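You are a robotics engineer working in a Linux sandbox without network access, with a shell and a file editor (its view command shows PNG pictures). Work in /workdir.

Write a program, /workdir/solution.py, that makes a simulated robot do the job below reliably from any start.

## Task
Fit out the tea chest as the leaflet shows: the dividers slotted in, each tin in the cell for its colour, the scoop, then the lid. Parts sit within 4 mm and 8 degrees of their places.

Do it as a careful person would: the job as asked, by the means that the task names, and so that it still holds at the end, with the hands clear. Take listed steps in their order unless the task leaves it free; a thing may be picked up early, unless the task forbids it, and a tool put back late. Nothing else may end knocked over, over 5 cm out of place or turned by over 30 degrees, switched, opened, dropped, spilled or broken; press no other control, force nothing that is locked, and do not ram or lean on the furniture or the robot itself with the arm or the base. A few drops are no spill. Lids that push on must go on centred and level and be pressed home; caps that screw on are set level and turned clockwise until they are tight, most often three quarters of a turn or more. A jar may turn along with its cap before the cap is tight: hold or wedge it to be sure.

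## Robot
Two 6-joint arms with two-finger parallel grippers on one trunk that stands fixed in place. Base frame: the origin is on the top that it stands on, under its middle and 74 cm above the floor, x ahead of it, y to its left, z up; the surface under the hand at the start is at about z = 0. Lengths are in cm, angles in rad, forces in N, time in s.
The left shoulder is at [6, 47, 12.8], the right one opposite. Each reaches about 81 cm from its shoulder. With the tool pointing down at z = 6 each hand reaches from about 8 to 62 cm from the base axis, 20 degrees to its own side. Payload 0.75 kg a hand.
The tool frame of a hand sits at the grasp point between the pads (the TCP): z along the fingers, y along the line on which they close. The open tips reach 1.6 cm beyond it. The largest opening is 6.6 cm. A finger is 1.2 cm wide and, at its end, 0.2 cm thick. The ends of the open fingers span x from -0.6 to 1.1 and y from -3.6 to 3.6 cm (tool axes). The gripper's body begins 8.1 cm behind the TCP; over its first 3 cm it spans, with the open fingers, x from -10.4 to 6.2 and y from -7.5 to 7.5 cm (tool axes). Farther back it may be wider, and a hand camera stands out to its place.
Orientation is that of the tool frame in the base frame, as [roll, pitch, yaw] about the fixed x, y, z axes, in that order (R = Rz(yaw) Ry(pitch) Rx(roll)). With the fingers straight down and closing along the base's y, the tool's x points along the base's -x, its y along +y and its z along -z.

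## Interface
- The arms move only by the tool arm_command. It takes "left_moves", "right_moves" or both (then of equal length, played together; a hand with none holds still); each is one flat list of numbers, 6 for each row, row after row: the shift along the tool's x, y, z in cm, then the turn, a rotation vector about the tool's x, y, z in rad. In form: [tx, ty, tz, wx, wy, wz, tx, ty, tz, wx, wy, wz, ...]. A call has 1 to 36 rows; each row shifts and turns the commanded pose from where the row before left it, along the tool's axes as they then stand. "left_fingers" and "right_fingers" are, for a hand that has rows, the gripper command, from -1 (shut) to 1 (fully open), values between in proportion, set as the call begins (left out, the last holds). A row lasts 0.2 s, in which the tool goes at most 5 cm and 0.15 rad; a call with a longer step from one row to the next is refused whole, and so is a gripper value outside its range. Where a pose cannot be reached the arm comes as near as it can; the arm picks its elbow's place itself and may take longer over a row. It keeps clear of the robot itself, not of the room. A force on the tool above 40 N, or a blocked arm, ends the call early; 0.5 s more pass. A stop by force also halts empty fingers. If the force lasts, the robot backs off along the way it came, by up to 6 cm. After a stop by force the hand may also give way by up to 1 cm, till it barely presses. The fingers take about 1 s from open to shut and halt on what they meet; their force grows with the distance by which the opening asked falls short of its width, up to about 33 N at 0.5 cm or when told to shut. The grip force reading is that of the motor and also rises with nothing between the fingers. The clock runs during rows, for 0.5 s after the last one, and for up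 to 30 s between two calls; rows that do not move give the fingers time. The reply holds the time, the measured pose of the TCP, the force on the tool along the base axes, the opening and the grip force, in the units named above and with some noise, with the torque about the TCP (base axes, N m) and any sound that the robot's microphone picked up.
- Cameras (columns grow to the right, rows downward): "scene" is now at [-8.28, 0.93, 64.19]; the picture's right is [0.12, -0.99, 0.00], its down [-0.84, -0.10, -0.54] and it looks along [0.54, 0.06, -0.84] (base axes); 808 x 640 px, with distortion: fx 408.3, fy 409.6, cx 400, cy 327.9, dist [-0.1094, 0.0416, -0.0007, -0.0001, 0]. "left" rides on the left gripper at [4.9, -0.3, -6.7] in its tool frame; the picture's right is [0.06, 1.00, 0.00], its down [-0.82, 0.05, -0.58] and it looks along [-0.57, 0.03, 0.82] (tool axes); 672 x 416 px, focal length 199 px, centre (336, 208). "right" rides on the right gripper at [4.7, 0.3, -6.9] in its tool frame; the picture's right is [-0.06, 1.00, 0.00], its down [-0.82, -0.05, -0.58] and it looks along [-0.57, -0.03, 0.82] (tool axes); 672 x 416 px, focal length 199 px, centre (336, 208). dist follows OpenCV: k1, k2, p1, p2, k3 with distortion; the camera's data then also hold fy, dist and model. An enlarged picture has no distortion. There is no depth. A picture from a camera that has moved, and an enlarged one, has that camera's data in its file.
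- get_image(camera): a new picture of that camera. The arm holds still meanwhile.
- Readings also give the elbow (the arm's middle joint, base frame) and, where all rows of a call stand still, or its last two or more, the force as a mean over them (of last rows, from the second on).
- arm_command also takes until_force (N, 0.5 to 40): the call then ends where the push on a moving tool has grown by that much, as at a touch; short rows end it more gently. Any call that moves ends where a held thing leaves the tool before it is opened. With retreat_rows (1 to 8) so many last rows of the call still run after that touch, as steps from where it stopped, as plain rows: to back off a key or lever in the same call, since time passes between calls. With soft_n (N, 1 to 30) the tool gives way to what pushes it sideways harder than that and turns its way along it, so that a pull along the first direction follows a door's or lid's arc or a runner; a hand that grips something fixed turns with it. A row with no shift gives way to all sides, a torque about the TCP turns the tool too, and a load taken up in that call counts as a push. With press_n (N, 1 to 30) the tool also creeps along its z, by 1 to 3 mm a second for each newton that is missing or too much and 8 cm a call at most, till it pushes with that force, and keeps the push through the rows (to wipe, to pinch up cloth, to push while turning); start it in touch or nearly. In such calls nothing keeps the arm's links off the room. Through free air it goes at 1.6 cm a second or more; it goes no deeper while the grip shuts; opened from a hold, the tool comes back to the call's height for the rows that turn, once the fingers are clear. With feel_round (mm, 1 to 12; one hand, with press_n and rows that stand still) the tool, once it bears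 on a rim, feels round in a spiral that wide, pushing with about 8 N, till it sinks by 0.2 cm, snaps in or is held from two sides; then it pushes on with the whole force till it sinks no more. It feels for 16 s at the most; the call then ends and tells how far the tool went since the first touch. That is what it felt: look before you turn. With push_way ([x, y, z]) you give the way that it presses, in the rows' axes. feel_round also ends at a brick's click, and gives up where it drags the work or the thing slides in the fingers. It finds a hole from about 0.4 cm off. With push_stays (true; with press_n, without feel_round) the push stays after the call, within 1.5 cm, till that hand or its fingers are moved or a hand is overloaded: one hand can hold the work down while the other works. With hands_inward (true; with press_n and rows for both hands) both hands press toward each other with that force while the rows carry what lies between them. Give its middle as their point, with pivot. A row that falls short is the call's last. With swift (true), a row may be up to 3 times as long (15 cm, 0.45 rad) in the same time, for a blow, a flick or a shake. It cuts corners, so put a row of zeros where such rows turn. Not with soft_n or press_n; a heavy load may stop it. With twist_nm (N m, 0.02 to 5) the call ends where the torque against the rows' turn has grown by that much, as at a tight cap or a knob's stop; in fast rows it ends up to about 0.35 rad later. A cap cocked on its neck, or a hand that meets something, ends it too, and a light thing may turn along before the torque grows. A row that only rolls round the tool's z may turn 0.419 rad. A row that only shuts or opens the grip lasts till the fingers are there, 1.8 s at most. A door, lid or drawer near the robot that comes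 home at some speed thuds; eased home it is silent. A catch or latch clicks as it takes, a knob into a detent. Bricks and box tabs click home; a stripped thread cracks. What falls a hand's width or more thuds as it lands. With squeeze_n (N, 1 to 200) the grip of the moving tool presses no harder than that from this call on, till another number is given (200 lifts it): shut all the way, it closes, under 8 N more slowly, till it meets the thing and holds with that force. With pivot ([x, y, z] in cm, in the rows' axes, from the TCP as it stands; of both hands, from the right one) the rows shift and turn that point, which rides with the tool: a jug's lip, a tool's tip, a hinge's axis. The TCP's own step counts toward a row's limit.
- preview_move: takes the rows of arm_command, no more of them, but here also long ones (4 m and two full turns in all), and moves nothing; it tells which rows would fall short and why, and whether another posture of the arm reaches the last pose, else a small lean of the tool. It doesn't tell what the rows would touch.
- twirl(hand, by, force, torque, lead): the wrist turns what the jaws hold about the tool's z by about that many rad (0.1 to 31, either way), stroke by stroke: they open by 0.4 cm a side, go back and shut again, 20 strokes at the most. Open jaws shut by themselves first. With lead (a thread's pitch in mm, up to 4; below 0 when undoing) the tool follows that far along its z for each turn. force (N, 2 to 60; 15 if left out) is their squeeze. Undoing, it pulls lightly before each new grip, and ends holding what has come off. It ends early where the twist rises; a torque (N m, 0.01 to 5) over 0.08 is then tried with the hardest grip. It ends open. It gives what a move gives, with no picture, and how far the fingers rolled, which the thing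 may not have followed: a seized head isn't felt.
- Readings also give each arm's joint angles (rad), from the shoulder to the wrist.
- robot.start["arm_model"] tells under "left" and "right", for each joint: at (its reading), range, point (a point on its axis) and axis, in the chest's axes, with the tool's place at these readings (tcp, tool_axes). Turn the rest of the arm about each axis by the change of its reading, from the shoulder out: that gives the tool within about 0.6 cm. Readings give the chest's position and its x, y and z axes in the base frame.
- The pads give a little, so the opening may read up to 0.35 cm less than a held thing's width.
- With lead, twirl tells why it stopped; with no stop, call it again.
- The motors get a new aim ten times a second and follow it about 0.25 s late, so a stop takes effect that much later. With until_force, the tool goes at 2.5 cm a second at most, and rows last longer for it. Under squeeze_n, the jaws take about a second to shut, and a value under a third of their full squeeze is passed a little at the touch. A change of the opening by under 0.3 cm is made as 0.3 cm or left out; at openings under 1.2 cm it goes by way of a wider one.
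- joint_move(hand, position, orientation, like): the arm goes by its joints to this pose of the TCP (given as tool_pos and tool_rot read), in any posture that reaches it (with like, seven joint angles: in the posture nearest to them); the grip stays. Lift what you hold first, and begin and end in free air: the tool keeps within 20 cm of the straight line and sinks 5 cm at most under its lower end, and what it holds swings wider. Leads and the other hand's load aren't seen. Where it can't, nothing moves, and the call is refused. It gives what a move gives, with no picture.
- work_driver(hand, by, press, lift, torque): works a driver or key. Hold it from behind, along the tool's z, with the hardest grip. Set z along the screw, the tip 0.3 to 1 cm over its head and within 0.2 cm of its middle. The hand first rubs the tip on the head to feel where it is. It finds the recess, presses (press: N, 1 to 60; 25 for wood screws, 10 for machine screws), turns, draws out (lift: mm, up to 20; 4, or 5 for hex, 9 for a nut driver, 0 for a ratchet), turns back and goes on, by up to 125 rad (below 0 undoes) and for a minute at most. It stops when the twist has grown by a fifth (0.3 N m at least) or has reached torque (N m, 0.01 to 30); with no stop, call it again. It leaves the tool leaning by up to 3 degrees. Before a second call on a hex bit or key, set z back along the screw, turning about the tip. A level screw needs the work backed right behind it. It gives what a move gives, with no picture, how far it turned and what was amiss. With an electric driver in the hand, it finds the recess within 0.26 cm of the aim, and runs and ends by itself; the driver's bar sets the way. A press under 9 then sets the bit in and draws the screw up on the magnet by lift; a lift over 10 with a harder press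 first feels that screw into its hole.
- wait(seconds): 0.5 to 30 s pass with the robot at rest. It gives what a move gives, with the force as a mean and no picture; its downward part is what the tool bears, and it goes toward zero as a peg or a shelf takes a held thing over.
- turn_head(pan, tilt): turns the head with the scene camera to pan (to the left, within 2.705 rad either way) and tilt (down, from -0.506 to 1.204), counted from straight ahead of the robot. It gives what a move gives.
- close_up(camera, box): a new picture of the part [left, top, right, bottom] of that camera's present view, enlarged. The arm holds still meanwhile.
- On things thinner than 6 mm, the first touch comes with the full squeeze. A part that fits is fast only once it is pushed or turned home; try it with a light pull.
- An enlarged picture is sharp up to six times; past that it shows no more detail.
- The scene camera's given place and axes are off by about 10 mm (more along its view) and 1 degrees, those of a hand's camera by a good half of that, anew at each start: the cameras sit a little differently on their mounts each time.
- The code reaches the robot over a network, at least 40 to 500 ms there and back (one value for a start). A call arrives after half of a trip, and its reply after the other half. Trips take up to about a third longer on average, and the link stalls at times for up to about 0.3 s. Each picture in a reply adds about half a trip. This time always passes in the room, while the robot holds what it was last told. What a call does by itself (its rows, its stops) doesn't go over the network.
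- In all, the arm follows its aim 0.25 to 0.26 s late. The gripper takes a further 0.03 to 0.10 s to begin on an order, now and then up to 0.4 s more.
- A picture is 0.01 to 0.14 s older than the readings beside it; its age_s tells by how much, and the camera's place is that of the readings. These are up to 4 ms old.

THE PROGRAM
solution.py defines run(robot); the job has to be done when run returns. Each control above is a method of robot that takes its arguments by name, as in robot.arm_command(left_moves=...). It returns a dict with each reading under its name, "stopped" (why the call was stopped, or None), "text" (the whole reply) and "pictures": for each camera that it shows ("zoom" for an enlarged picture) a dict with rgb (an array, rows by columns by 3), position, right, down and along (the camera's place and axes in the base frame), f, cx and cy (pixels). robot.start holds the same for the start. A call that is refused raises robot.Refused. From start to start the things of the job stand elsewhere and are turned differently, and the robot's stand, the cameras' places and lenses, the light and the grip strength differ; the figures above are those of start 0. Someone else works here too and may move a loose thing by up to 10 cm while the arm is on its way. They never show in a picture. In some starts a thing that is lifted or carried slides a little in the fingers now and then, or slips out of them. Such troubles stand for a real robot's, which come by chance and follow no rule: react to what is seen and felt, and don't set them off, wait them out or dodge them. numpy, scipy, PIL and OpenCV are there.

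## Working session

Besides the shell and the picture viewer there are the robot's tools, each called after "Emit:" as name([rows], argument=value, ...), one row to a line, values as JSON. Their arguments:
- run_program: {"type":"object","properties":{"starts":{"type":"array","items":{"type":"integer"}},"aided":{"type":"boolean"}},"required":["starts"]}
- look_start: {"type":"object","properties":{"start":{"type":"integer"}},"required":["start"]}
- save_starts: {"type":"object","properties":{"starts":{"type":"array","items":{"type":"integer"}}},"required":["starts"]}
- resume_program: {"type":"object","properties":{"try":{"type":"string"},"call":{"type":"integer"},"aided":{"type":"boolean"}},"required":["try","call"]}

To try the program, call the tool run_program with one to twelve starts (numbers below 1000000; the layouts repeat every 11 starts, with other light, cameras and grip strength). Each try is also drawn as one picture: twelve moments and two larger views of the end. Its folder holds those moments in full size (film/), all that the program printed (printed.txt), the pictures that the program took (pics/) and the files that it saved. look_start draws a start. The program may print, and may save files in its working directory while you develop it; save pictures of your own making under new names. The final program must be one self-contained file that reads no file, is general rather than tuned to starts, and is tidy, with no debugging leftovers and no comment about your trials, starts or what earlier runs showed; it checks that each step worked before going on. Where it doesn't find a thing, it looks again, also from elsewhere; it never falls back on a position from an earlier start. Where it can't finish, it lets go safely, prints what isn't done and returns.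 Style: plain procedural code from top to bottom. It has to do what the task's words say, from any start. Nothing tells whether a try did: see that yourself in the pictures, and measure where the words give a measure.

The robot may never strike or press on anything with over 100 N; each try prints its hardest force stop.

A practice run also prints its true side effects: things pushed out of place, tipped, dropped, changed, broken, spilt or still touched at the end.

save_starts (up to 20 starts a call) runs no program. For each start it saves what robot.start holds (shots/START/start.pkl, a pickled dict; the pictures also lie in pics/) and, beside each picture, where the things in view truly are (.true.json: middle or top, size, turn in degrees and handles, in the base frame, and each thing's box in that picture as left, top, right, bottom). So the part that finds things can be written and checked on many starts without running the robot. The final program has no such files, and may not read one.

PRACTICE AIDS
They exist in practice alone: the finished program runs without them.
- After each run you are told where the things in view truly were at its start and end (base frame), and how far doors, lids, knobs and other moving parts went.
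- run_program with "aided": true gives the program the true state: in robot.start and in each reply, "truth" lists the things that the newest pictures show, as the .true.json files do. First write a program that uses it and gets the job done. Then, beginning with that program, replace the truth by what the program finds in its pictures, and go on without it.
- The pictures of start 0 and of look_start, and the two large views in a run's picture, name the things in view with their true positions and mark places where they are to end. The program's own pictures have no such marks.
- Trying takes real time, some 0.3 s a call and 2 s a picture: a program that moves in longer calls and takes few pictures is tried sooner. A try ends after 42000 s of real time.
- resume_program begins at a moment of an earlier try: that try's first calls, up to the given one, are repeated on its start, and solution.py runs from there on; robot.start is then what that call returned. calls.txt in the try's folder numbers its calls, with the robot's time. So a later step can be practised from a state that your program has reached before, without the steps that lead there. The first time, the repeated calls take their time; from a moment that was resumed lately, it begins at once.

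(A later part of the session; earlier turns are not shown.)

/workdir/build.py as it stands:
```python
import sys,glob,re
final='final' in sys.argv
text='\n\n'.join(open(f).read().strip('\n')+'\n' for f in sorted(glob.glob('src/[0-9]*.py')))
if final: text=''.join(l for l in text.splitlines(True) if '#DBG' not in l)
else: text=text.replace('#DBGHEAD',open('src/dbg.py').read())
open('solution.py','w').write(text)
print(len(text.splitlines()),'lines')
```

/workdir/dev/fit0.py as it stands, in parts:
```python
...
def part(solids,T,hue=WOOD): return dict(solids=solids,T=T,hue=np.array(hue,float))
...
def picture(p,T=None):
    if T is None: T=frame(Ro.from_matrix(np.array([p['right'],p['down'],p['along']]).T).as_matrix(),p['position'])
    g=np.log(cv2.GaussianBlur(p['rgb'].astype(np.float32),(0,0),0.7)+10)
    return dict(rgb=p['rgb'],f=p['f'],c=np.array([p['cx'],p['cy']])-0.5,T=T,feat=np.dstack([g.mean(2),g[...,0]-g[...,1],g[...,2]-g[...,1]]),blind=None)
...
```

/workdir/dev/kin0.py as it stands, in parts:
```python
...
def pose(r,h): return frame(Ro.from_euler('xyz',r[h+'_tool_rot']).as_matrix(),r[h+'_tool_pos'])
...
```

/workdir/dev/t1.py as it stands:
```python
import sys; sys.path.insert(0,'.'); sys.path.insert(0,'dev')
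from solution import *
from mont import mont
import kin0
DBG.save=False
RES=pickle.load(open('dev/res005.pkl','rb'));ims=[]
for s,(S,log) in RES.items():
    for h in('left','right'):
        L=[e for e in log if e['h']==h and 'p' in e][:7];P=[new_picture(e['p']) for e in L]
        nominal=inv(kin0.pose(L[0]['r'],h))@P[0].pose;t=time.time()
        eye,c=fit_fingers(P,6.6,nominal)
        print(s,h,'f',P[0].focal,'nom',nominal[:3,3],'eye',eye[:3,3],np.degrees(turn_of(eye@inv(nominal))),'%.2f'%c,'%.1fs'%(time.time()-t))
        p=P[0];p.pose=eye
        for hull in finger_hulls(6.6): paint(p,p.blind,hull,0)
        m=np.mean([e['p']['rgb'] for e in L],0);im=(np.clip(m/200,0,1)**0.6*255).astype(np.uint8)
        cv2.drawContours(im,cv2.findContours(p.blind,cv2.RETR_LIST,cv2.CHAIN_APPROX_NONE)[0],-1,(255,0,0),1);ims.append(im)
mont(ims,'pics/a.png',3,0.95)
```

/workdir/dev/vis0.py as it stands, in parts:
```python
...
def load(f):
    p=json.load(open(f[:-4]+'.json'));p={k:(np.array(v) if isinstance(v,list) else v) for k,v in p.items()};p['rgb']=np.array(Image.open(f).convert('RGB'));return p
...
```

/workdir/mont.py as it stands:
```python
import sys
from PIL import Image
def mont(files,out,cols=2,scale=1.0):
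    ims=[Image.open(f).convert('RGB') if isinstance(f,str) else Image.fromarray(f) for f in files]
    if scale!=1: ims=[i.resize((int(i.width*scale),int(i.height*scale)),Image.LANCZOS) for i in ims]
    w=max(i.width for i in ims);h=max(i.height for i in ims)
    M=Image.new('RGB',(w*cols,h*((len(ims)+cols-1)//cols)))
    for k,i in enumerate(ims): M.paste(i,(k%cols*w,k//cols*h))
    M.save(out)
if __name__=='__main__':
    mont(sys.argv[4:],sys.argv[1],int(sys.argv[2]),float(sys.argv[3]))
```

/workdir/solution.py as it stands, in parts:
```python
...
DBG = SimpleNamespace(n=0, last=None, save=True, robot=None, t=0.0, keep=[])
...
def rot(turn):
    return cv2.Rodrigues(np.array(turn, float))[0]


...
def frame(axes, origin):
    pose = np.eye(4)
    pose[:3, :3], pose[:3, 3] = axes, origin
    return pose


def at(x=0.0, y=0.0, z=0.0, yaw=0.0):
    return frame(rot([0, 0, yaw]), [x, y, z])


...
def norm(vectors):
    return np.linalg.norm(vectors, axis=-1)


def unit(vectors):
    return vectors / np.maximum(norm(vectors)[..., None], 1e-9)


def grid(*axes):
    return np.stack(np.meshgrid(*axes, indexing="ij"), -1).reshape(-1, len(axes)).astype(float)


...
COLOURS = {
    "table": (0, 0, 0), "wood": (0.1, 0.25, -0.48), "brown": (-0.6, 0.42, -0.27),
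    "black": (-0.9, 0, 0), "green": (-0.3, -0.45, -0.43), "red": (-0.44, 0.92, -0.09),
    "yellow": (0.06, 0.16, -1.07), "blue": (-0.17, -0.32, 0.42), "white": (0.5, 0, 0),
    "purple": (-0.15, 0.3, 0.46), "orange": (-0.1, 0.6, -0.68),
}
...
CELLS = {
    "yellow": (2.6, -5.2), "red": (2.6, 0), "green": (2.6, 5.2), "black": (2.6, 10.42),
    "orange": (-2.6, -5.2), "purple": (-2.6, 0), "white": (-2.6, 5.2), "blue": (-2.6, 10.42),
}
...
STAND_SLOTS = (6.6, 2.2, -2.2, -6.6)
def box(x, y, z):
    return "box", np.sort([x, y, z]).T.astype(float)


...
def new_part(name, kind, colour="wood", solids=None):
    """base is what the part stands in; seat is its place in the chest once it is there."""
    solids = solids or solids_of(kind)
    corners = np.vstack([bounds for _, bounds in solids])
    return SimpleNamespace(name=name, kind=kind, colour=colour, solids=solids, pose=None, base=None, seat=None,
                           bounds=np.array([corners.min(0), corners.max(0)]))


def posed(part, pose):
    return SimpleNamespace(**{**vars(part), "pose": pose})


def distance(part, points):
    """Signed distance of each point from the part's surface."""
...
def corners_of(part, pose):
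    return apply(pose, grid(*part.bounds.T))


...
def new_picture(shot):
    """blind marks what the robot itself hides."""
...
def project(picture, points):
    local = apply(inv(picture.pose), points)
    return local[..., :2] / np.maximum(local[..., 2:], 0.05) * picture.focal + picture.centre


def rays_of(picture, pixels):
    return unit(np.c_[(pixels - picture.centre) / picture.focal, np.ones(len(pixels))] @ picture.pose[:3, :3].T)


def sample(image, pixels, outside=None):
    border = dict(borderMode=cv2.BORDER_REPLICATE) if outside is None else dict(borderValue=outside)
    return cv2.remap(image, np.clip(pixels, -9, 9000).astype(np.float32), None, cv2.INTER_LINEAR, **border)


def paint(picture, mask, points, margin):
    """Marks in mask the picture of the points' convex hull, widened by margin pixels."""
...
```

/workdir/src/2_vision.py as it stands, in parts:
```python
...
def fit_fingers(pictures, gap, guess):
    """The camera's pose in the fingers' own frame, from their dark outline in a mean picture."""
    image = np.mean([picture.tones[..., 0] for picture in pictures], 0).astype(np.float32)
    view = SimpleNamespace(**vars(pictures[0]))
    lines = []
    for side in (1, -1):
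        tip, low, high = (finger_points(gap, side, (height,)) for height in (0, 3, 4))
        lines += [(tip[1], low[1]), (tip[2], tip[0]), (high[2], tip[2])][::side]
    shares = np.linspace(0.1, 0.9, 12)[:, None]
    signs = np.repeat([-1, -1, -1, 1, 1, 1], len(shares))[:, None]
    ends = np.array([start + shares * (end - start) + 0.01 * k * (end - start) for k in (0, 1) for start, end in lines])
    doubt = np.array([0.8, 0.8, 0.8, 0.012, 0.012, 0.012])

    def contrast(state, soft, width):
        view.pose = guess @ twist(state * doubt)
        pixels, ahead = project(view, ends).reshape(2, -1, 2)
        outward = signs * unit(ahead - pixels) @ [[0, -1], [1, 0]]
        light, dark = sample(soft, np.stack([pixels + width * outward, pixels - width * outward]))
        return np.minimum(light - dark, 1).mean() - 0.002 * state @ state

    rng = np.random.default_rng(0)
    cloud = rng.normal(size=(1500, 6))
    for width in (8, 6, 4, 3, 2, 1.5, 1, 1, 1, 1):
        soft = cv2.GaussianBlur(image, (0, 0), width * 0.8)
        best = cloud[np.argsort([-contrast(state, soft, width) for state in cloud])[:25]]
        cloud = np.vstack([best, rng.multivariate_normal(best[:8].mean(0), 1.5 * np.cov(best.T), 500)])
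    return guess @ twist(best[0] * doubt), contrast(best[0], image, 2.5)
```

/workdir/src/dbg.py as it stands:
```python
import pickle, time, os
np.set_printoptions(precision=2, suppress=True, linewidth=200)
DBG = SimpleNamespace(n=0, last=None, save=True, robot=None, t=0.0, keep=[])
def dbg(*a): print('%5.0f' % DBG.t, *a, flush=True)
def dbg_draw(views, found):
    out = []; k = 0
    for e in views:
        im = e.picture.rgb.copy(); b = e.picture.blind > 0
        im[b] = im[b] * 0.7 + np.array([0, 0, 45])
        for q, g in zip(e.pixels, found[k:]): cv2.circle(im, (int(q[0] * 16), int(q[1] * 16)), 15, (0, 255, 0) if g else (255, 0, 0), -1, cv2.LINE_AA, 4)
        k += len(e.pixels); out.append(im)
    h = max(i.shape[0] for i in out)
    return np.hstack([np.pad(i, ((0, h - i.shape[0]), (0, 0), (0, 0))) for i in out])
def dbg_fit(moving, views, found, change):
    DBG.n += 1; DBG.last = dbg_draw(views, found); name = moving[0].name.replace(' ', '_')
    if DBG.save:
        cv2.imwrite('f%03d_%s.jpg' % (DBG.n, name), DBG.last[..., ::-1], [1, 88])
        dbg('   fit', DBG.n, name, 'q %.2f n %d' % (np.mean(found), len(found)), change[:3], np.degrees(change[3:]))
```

View /workdir/pics/a.png

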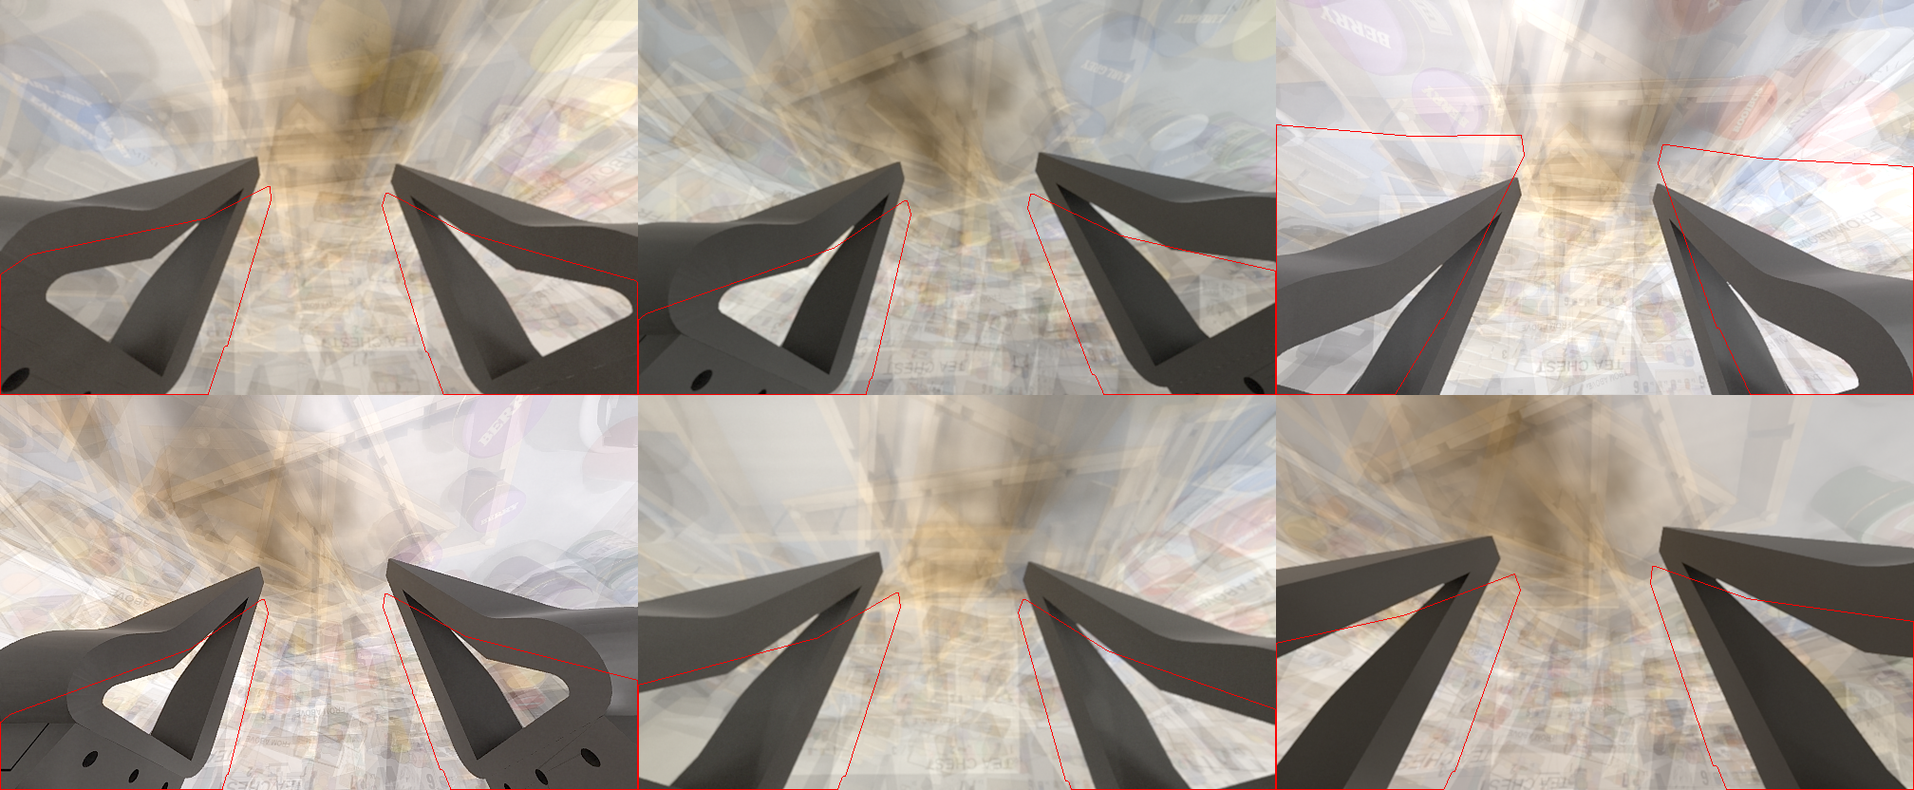

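```bash
cd /workdir && python3 - <<'E'
s=open('src/2_vision.py').read()
s=s.replace("(high[2], tip[2])][::side]","(high[2], tip[2])]").replace("np.repeat([-1, -1, -1, 1, 1, 1], len(shares))","np.repeat([1, -1], 3 * len(shares))")
open('src/2_vision.py','w').write(s)
E
python3 build.py; python3 dev/t1.py
```

```text
428 lines
2 left f 199.3 nom [ 4.81 -0.29 -6.91] eye [ 4.23 -0.66 -6.68] [-0.19 -0.22  0.05] 0.94 0.3s
2 right f 199.3 nom [ 4.64  0.23 -6.74] eye [ 4.24 -0.32 -6.75] [-0.11 -0.7   0.5 ] 0.92 0.3s
6 left f 199.3 nom [ 4.79 -0.3  -6.93] eye [ 5.02 -0.01 -6.18] [-0.45 -0.17  0.21] 0.93 0.3s
6 right f 199.3 nom [ 4.65  0.25 -6.79] eye [ 4.9   0.2  -7.09] [ 0.6  -0.57  0.71] 0.82 0.3s
9 left f 199.3 nom [ 4.77 -0.27 -6.89] eye [ 4.05 -0.18 -6.07] [ 0.02 -0.22 -0.55] 0.86 0.3s
9 right f 199.3 nom [ 4.62  0.25 -6.75] eye [ 2.86  0.71 -5.64] [-0.72 -0.63 -0.83] 0.83 0.3s
```

View /workdir/pics/a.png

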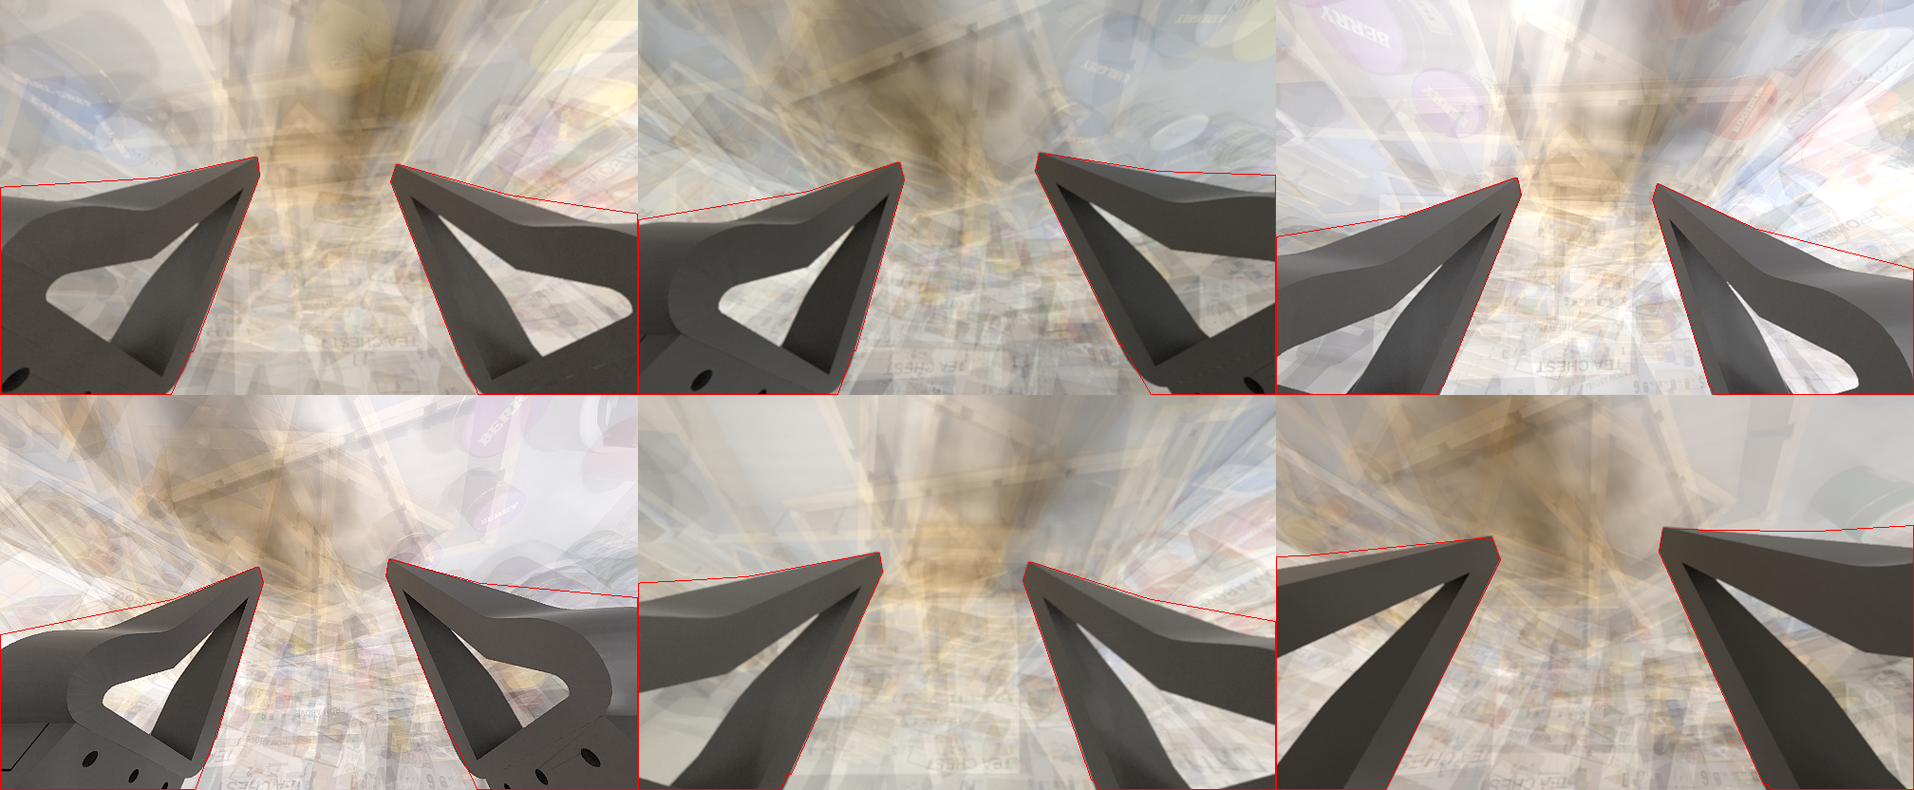

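```bash
cd /workdir && cat > dev/t2.py <<'E'
import sys; sys.path.insert(0,'.'); sys.path.insert(0,'dev')
from solution import *
from mont import mont
import kin0
S,log=pickle.load(open('runs/006_start0/log.pkl','rb'));ims=[]
for i in (7,9,11,13,15,17):
    e=log[i];p=e['p'];print(e['tag'],p['f'],p['cx'],p['cy'],p['rgb'].shape)
    im=(np.clip(p['rgb']/200,0,1)**0.5*255).astype(np.uint8)[100:300]
    g=p['rgb'].max(2)[205];d=np.flatnonzero(g>45);d=d[(d>100)&(d<620)]
    ims.append(im)
mont(ims,'pics/a.png',2,1.4)
E
python3 dev/t2.py
```

```text
finger 1 6.6 596.4 336.0 263.4 (416, 672, 3)
finger 0.5 5 596.4 336.0 263.4 (416, 672, 3)
finger 0 3.28 596.4 336.0 263.4 (416, 672, 3)
finger -0.5 1.68 596.4 336.0 263.4 (416, 672, 3)
finger -0.8 0.6 596.4 336.0 263.4 (416, 672, 3)
finger -1 0 596.4 336.0 263.4 (416, 672, 3)
```

View /workdir/pics/a.png

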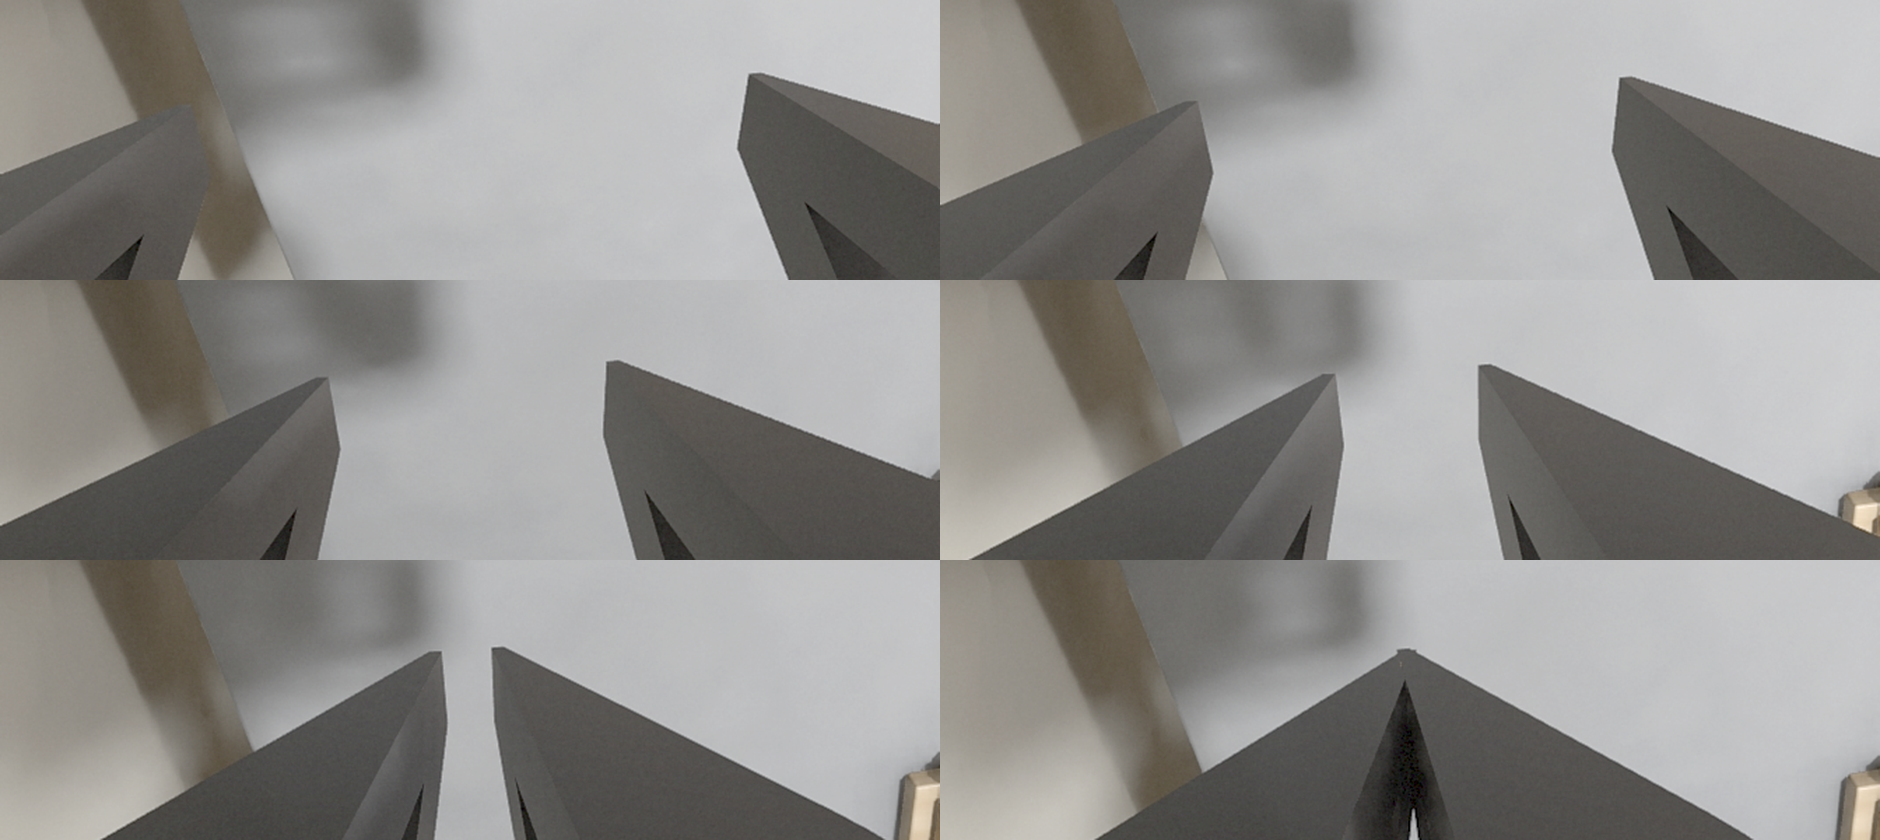

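```bash
cd /workdir && cat > src/3_search.py <<'E'
# ---------------------------------------------------------------- finding things on the table

CELL = 0.4
TABLE_X, TABLE_Y = np.arange(-6, 72, CELL), np.arange(-56, 74, CELL)


def from_above(picture, image, height, outside=0):
    """The image as a map of the level plane at this height."""
    pixels = project(picture, grid(TABLE_X, TABLE_Y, (height,)))
    return sample(image, pixels.reshape(len(TABLE_X), len(TABLE_Y), 2), outside)


def table_tone(picture):
    seen = from_above(picture, 1 - picture.blind, 0) > 0
    return np.median(from_above(picture, picture.tones, 0)[seen], axis=0)


def likeness(tones, colour):
    """How well each pixel's tones, taken against the table's, suit a colour (0 to 1)."""
    light, hue = COLOURS[colour][0], np.array(COLOURS[colour][1:])
    if norm(hue) == 0:
        return (np.clip(tones[..., 0] / light, 0, 1.3) * np.exp(-(norm(tones[..., 1:]) / 0.22) ** 4)).astype(np.float32)
    strength = tones[..., 1:] @ unit(hue) / norm(hue)
    angle = np.arctan2(tones[..., 1:] @ [hue[1], -hue[0]], tones[..., 1:] @ hue)
    miss = (angle / 0.3) ** 4 + (np.log(np.maximum(strength, 1e-3)) / 0.7) ** 4 + ((tones[..., 0] - light) / 1.1) ** 4
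    return np.exp(-miss).astype(np.float32)


def find_leaflet(picture, tones):
    """The leaflet as a leaning board, from the largest white patch; None if there is none."""
    white = (likeness(tones, "white") > 0.55).astype(np.uint8) * (1 - picture.blind)
    white = cv2.morphologyEx(white, cv2.MORPH_CLOSE, np.ones((5, 5)))
    patches = cv2.findContours(white, cv2.RETR_EXTERNAL, cv2.CHAIN_APPROX_SIMPLE)[0]
    eye, boards = picture.pose[:3, 3], []
    for patch in patches:
        rays = rays_of(picture, cv2.convexHull(patch)[:, 0].astype(float))
        ground = eye - rays * eye[2] / np.minimum(rays[:, 2:], -0.1)
        foot = ground[ground[:, 0] < ground[:, 0].min() + 3]
        if np.ptp(foot[:, 1]) > 20 and np.ptp(ground[:, 0]) > 25 and abs(foot[:, 1].mean()) < 45:
            boards.append((cv2.contourArea(patch), np.median(foot[:, 0]), foot[:, 1].min(), foot[:, 1].max()))
    if not boards:
        return None
    _, x, right, left = max(boards)
    leaflet = new_part("leaflet", "leaflet", "white", [box((0, 0.5), (right, left), (0, 31))])
    leaflet.pose = frame(rot([0, 0.45, 0]), [x, 0, 0])
    return leaflet


def candidates(picture, match, hidden, parts, count=3):
    """The likeliest shifts and turns about the vertical of a group of parts that stands at the origin."""
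    corners = np.vstack([corners_of(part, part.pose) for part in parts])
    top, span = corners[:, 2].max(), norm(corners[:, :2]).max() + 3
    steps = np.arange(-int(span / CELL), int(span / CELL) + 1) * CELL
    levels = []
    for height in (0.9, 2.2) if top < 6 and len(parts) > 1 else (0.3 * top, 0.92 * top) if top > 6 else (0.45 * top,):
        gaps = np.min([distance(part, grid(steps, steps, (height,))) for part in parts], 0)
        inside = (gaps < 0.1).reshape(len(steps), len(steps))
        away = cv2.distanceTransform((~inside).astype(np.uint8), cv2.DIST_L2, 3) * CELL
        ring = (away > 1) & (away < 2.8)
        seen = from_above(picture, (1 - hidden).astype(np.float32), height)
        levels.append((inside / inside.sum(), ring / ring.sum(), from_above(picture, match, height) * seen, seen))
    upright_tin = parts[0].kind == "tin" and parts[0].pose[2, 2] > 0.9
    yaws = np.arange(0, 2 * np.pi, 7 if upright_tin else np.pi / 30)
    scores = np.zeros((len(yaws), len(TABLE_X), len(TABLE_Y)), np.float32)
    for score, yaw in zip(scores, yaws):
        turn = cv2.getRotationMatrix2D((len(steps) // 2,) * 2, np.degrees(yaw), 1)
        for inside, ring, value, seen in levels:
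            kernel = cv2.warpAffine(inside - ring, turn, inside.shape)
            score += cv2.filter2D(value, -1, kernel, borderType=cv2.BORDER_CONSTANT) / len(levels)
    best, found = scores.max(0), []
    for _ in range(count):
        i, j = np.unravel_index(best.argmax(), best.shape)
        found.append((best[i, j], at(TABLE_X[i], TABLE_Y[j], 0, yaws[scores[:, i, j].argmax()])))
        cv2.circle(best, (int(j), int(i)), int(4 / CELL), -1, -1)
    return found
E
python3 build.py; cat > dev/t3.py <<'E'
import sys,json; sys.path.insert(0,'.'); sys.path.insert(0,'dev')
from solution import *
from mont import mont
DBG.save=False
def scene(s):
    S=pickle.load(open(f'shots/{s}/start.pkl','rb'));p=dict(S['pictures']['scene'])
    K=np.array([[p['f'],0,p['cx']],[0,p['fy'],p['cy']],[0,0,1]]);K2=K.copy();K2[1,1]=K2[0,0]=p['f']*0.93
    p['rgb']=cv2.undistort(p['rgb'],K,np.array(p['dist']),None,K2);p['f']=K2[0,0]
    return new_picture(p),json.load(open(f'shots/{s}/pics/000_scene.true.json'))['things']
if __name__=='__main__':
  ims=[]
  for s in range(20):
    pic,truth=scene(s);tones=pic.tones-table_tone(pic);hidden=np.zeros_like(pic.blind);t0=time.time()
    L=find_leaflet(pic,tones);im=pic.rgb.copy()
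    if L is not None: paint(pic,hidden,corners_of(L,L.pose),2)
    line='%d leaf %s'%(s,None if L is None else (round(L.pose[0,3]),L.bounds[:,1].round()))
    def group(kind):
        if kind=='stand': return [posed(new_part('stand','stand'),at())]+[posed(new_part('s','short'),at(0,y,1.2)) for y in STAND_SLOTS]
        if kind=='rest': return [posed(new_part('rest','rest'),at()),posed(new_part('l','long'),at(-0.25,0,1.2))]
        if kind in CELLS: return [posed(new_part(kind,'tin',kind),at())]
        return [posed(new_part(kind,kind,'brown' if kind=='scoop' else 'wood'),at())]
    names={'chest':'tea chest','lid':'chest lid','stand':'short divider','rest':'long divider','scoop':'tea scoop',**{c:c+' tea tin' for c in CELLS}}
    for kind,name in names.items():
        g=group(kind);c=candidates(pic,likeness(tones,g[0].colour),hidden,g);T=[t for t in truth if t['name']==name]
        P=c[0][1];e=norm(np.mean([t['centre'][:2] for t in T],0)-P[:2,3]) if T else -1
        line+=' %s %.2f/%.2f%s'%(kind[:3],c[0][0],c[1][0],'' if 0<=e<3.5 else ' (!%.0f)'%e)
        m=np.zeros_like(hidden)
        for p in g: paint(pic,m,corners_of(p,P@p.pose),1)
        cv2.drawContours(im,cv2.findContours(m,cv2.RETR_LIST,cv2.CHAIN_APPROX_NONE)[0],-1,(255,0,0),1)
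        if kind in('chest','stand','rest'): hidden|=m
    print(line,'%.1fs'%(time.time()-t0));ims.append(im[60:520])
  mont(ims[:12],'pics/a.png',3,0.8)
E
python3 dev/t3.py
```

```text
505 lines
0 leaf (54, array([-16.,  26.])) che 0.58/0.54 (!33) lid 0.53/0.28 (!36) sta 0.66/0.53 res 0.68/0.62 sco 0.79/0.48 yel 0.75/0.14 red 0.70/0.36 gre 0.39/0.30 bla 0.73/0.63 (!27) ora 0.58/0.33 pur 0.55/0.32 whi 0.43/0.37 blu 0.70/0.31 2.6s
1 leaf (-6, array([-32.,  39.])) che 0.52/0.32 lid 0.35/0.30 (!12) sta 0.70/0.45 res 0.68/0.60 sco 0.67/0.43 yel 0.03/0.02 (!38) red 0.71/0.28 gre 0.63/0.33 bla 0.74/0.71 (!84) ora 0.60/0.57 (!37) pur 0.37/0.04 whi 0.68/0.60 (!53) blu 0.69/0.39 2.6s
2 leaf (51, array([-7., 16.])) che 0.45/0.44 lid 0.52/0.27 sta 0.69/0.44 res 0.58/0.54 sco 0.47/0.37 yel 0.73/0.23 red 0.13/0.10 (!42) gre 0.68/0.03 bla 0.71/0.69 (!45) ora 0.55/0.48 (!13) pur 0.58/0.29 whi 0.75/0.48 blu 0.75/0.04 2.5s
3 leaf (54, array([-11.,  15.])) che 0.51/0.50 (!32) lid 0.50/0.24 (!36) sta 0.56/0.54 res 0.63/0.62 sco 0.55/0.45 yel 0.79/0.30 red 0.69/0.32 gre 0.63/0.22 bla 0.67/0.66 (!46) ora 0.70/0.50 pur 0.66/0.28 whi 0.79/0.36 (!21) blu 0.65/0.04 2.4s
4 leaf (51, array([ 3., 33.])) che 0.55/0.54 (!29) lid 0.54/0.29 (!34) sta 0.61/0.51 res 0.68/0.60 sco 0.46/0.43 (!103) yel 0.84/0.15 red 0.69/0.22 gre 0.70/0.34 bla 0.75/0.70 (!30) ora 0.72/0.48 pur 0.70/0.36 (!4) whi 0.46/0.46 (!47) blu 0.67/0.37 2.6s
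5 leaf (57, array([ 9., 31.])) che 0.41/0.41 lid 0.49/0.36 sta 0.67/0.45 res 0.68/0.62 sco 0.50/0.42 yel 0.66/0.28 red 0.72/0.39 gre 0.59/0.35 (!4) bla 0.68/0.66 (!34) ora 0.65/0.57 pur 0.57/0.33 whi 0.63/0.50 blu 0.78/0.03 2.5s
6 leaf (55, array([-2., 18.])) che 0.53/0.46 lid 0.61/0.44 sta 0.68/0.45 res 0.63/0.54 sco 0.64/0.39 yel 0.76/0.39 red 0.74/0.33 gre 0.63/0.23 bla 0.85/0.69 (!39) ora 0.49/0.28 pur 0.74/0.10 whi 0.79/0.61 (!51) blu 0.66/0.38 2.6s
7 leaf (53, array([-2., 20.])) che 0.55/0.51 lid 0.60/0.31 sta 0.63/0.55 res 0.61/0.58 sco 0.57/0.42 yel 0.82/0.35 red 0.64/0.19 gre 0.62/0.14 bla 0.83/0.70 (!24) ora 0.71/0.54 (!4) pur 0.72/0.21 whi 0.74/0.47 blu 0.61/0.35 2.5s
8 leaf (50, array([-13.,  16.])) che 0.56/0.41 lid 0.60/0.40 sta 0.60/0.53 res 0.67/0.62 sco 0.54/0.42 yel 0.76/0.28 red 0.71/0.13 gre 0.59/0.25 bla 0.89/0.73 (!57) ora 0.73/0.57 pur 0.73/0.26 whi 0.51/0.42 (!58) blu 0.70/0.00 2.5s
9 leaf (56, array([-5., 20.])) che 0.49/0.43 lid 0.49/0.46 sta 0.65/0.44 res 0.67/0.58 sco 0.65/0.44 yel 0.77/0.39 red 0.52/0.37 gre 0.63/0.13 bla 0.78/0.76 (!37) ora 0.71/0.50 pur 0.47/0.32 whi 0.53/0.37 (!64) blu 0.59/0.31 2.6s
10 leaf (54, array([ 2., 24.])) che 0.55/0.53 (!28) lid 0.53/0.32 (!31) sta 0.58/0.54 res 0.67/0.60 sco 0.74/0.44 yel 0.62/0.27 red 0.71/0.13 gre 0.57/0.31 bla 0.84/0.80 (!52) ora 0.53/0.51 pur 0.28/0.25 whi 0.62/0.58 (!63) blu 0.45/0.41 2.6s
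11 leaf (56, array([-19.,  25.])) che 0.46/0.43 (!-1) lid 0.51/0.37 sta 0.67/0.45 res 0.68/0.62 sco 0.77/0.50 yel 0.79/0.15 red 0.75/0.39 gre 0.57/0.36 bla 0.80/0.79 (!34) ora 0.73/0.53 pur 0.58/0.32 whi 0.63/0.47 blu 0.68/0.33 2.6s
12 leaf (54, array([-14.,  12.])) che 0.48/0.48 lid 0.57/0.39 sta 0.69/0.45 res 0.66/0.59 sco 0.52/0.40 yel 0.82/0.16 red 0.74/0.36 gre 0.51/0.30 bla 0.79/0.76 (!43) ora 0.69/0.49 pur 0.75/0.12 whi 0.72/0.43 (!72) blu 0.56/0.36 2.5s
13 leaf (53, array([-9., 17.])) che 0.44/0.42 lid 0.51/0.27 sta 0.69/0.45 res 0.59/0.55 sco 0.47/0.39 yel 0.74/0.29 red 0.33/0.22 gre 0.68/0.06 bla 0.70/0.69 (!44) ora 0.50/0.48 (!15) pur 0.52/0.31 whi 0.75/0.58 blu 0.78/0.00 2.6s
14 leaf (53, array([-15.,  13.])) che 0.46/0.44 lid 0.57/0.36 sta 0.60/0.39 res 0.69/0.61 sco 0.60/0.47 yel 0.83/0.37 red 0.70/0.32 gre 0.64/0.25 bla 0.72/0.64 (!82) ora 0.73/0.47 pur 0.66/0.28 whi 0.79/0.64 (!21) blu 0.67/0.06 2.6s
15 leaf (54, array([ 2., 29.])) che 0.50/0.49 (!33) lid 0.51/0.26 (!29) sta 0.63/0.53 res 0.62/0.58 sco 0.76/0.48 yel 0.83/0.31 red 0.69/0.17 gre 0.73/0.37 bla 0.82/0.68 (!40) ora 0.70/0.57 pur 0.68/0.34 whi 0.54/0.45 blu 0.70/0.35 2.5s
16 leaf (56, array([ 1., 31.])) che 0.43/0.38 lid 0.47/0.35 sta 0.69/0.46 res 0.69/0.62 sco 0.69/0.50 yel 0.64/0.31 red 0.62/0.39 gre 0.63/0.37 bla 0.90/0.70 (!27) ora 0.55/0.54 (!31) pur 0.60/0.31 whi 0.65/0.63 blu 0.77/0.03 2.5s
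17 leaf (53, array([-9., 17.])) che 0.54/0.54 (!26) lid 0.53/0.27 (!26) sta 0.70/0.54 res 0.65/0.59 sco 0.63/0.42 yel 0.75/0.39 red 0.74/0.31 gre 0.61/0.11 bla 0.93/0.68 (!40) ora 0.48/0.32 pur 0.76/0.08 whi 0.60/0.57 (!39) blu 0.61/0.35 2.5s
18 leaf (56, array([-6., 23.])) che 0.46/0.43 lid 0.55/0.37 sta 0.66/0.42 res 0.67/0.60 sco 0.55/0.38 yel 0.83/0.20 red 0.67/0.31 gre 0.67/0.13 bla 0.76/0.68 (!26) ora 0.67/0.50 pur 0.73/0.25 whi 0.76/0.31 blu 0.59/0.34 2.5s
19 leaf (-9, array([-36.,  -6.])) che 0.53/0.35 lid 0.39/0.37 (!15) sta 0.64/0.59 res 0.65/0.57 sco 0.43/0.42 (!48) yel 0.75/0.37 red 0.70/0.14 gre 0.63/0.32 bla 0.74/0.72 (!54) ora 0.68/0.53 pur 0.74/0.22 whi 0.74/0.69 (!59) blu 0.70/0.06 2.5s
```

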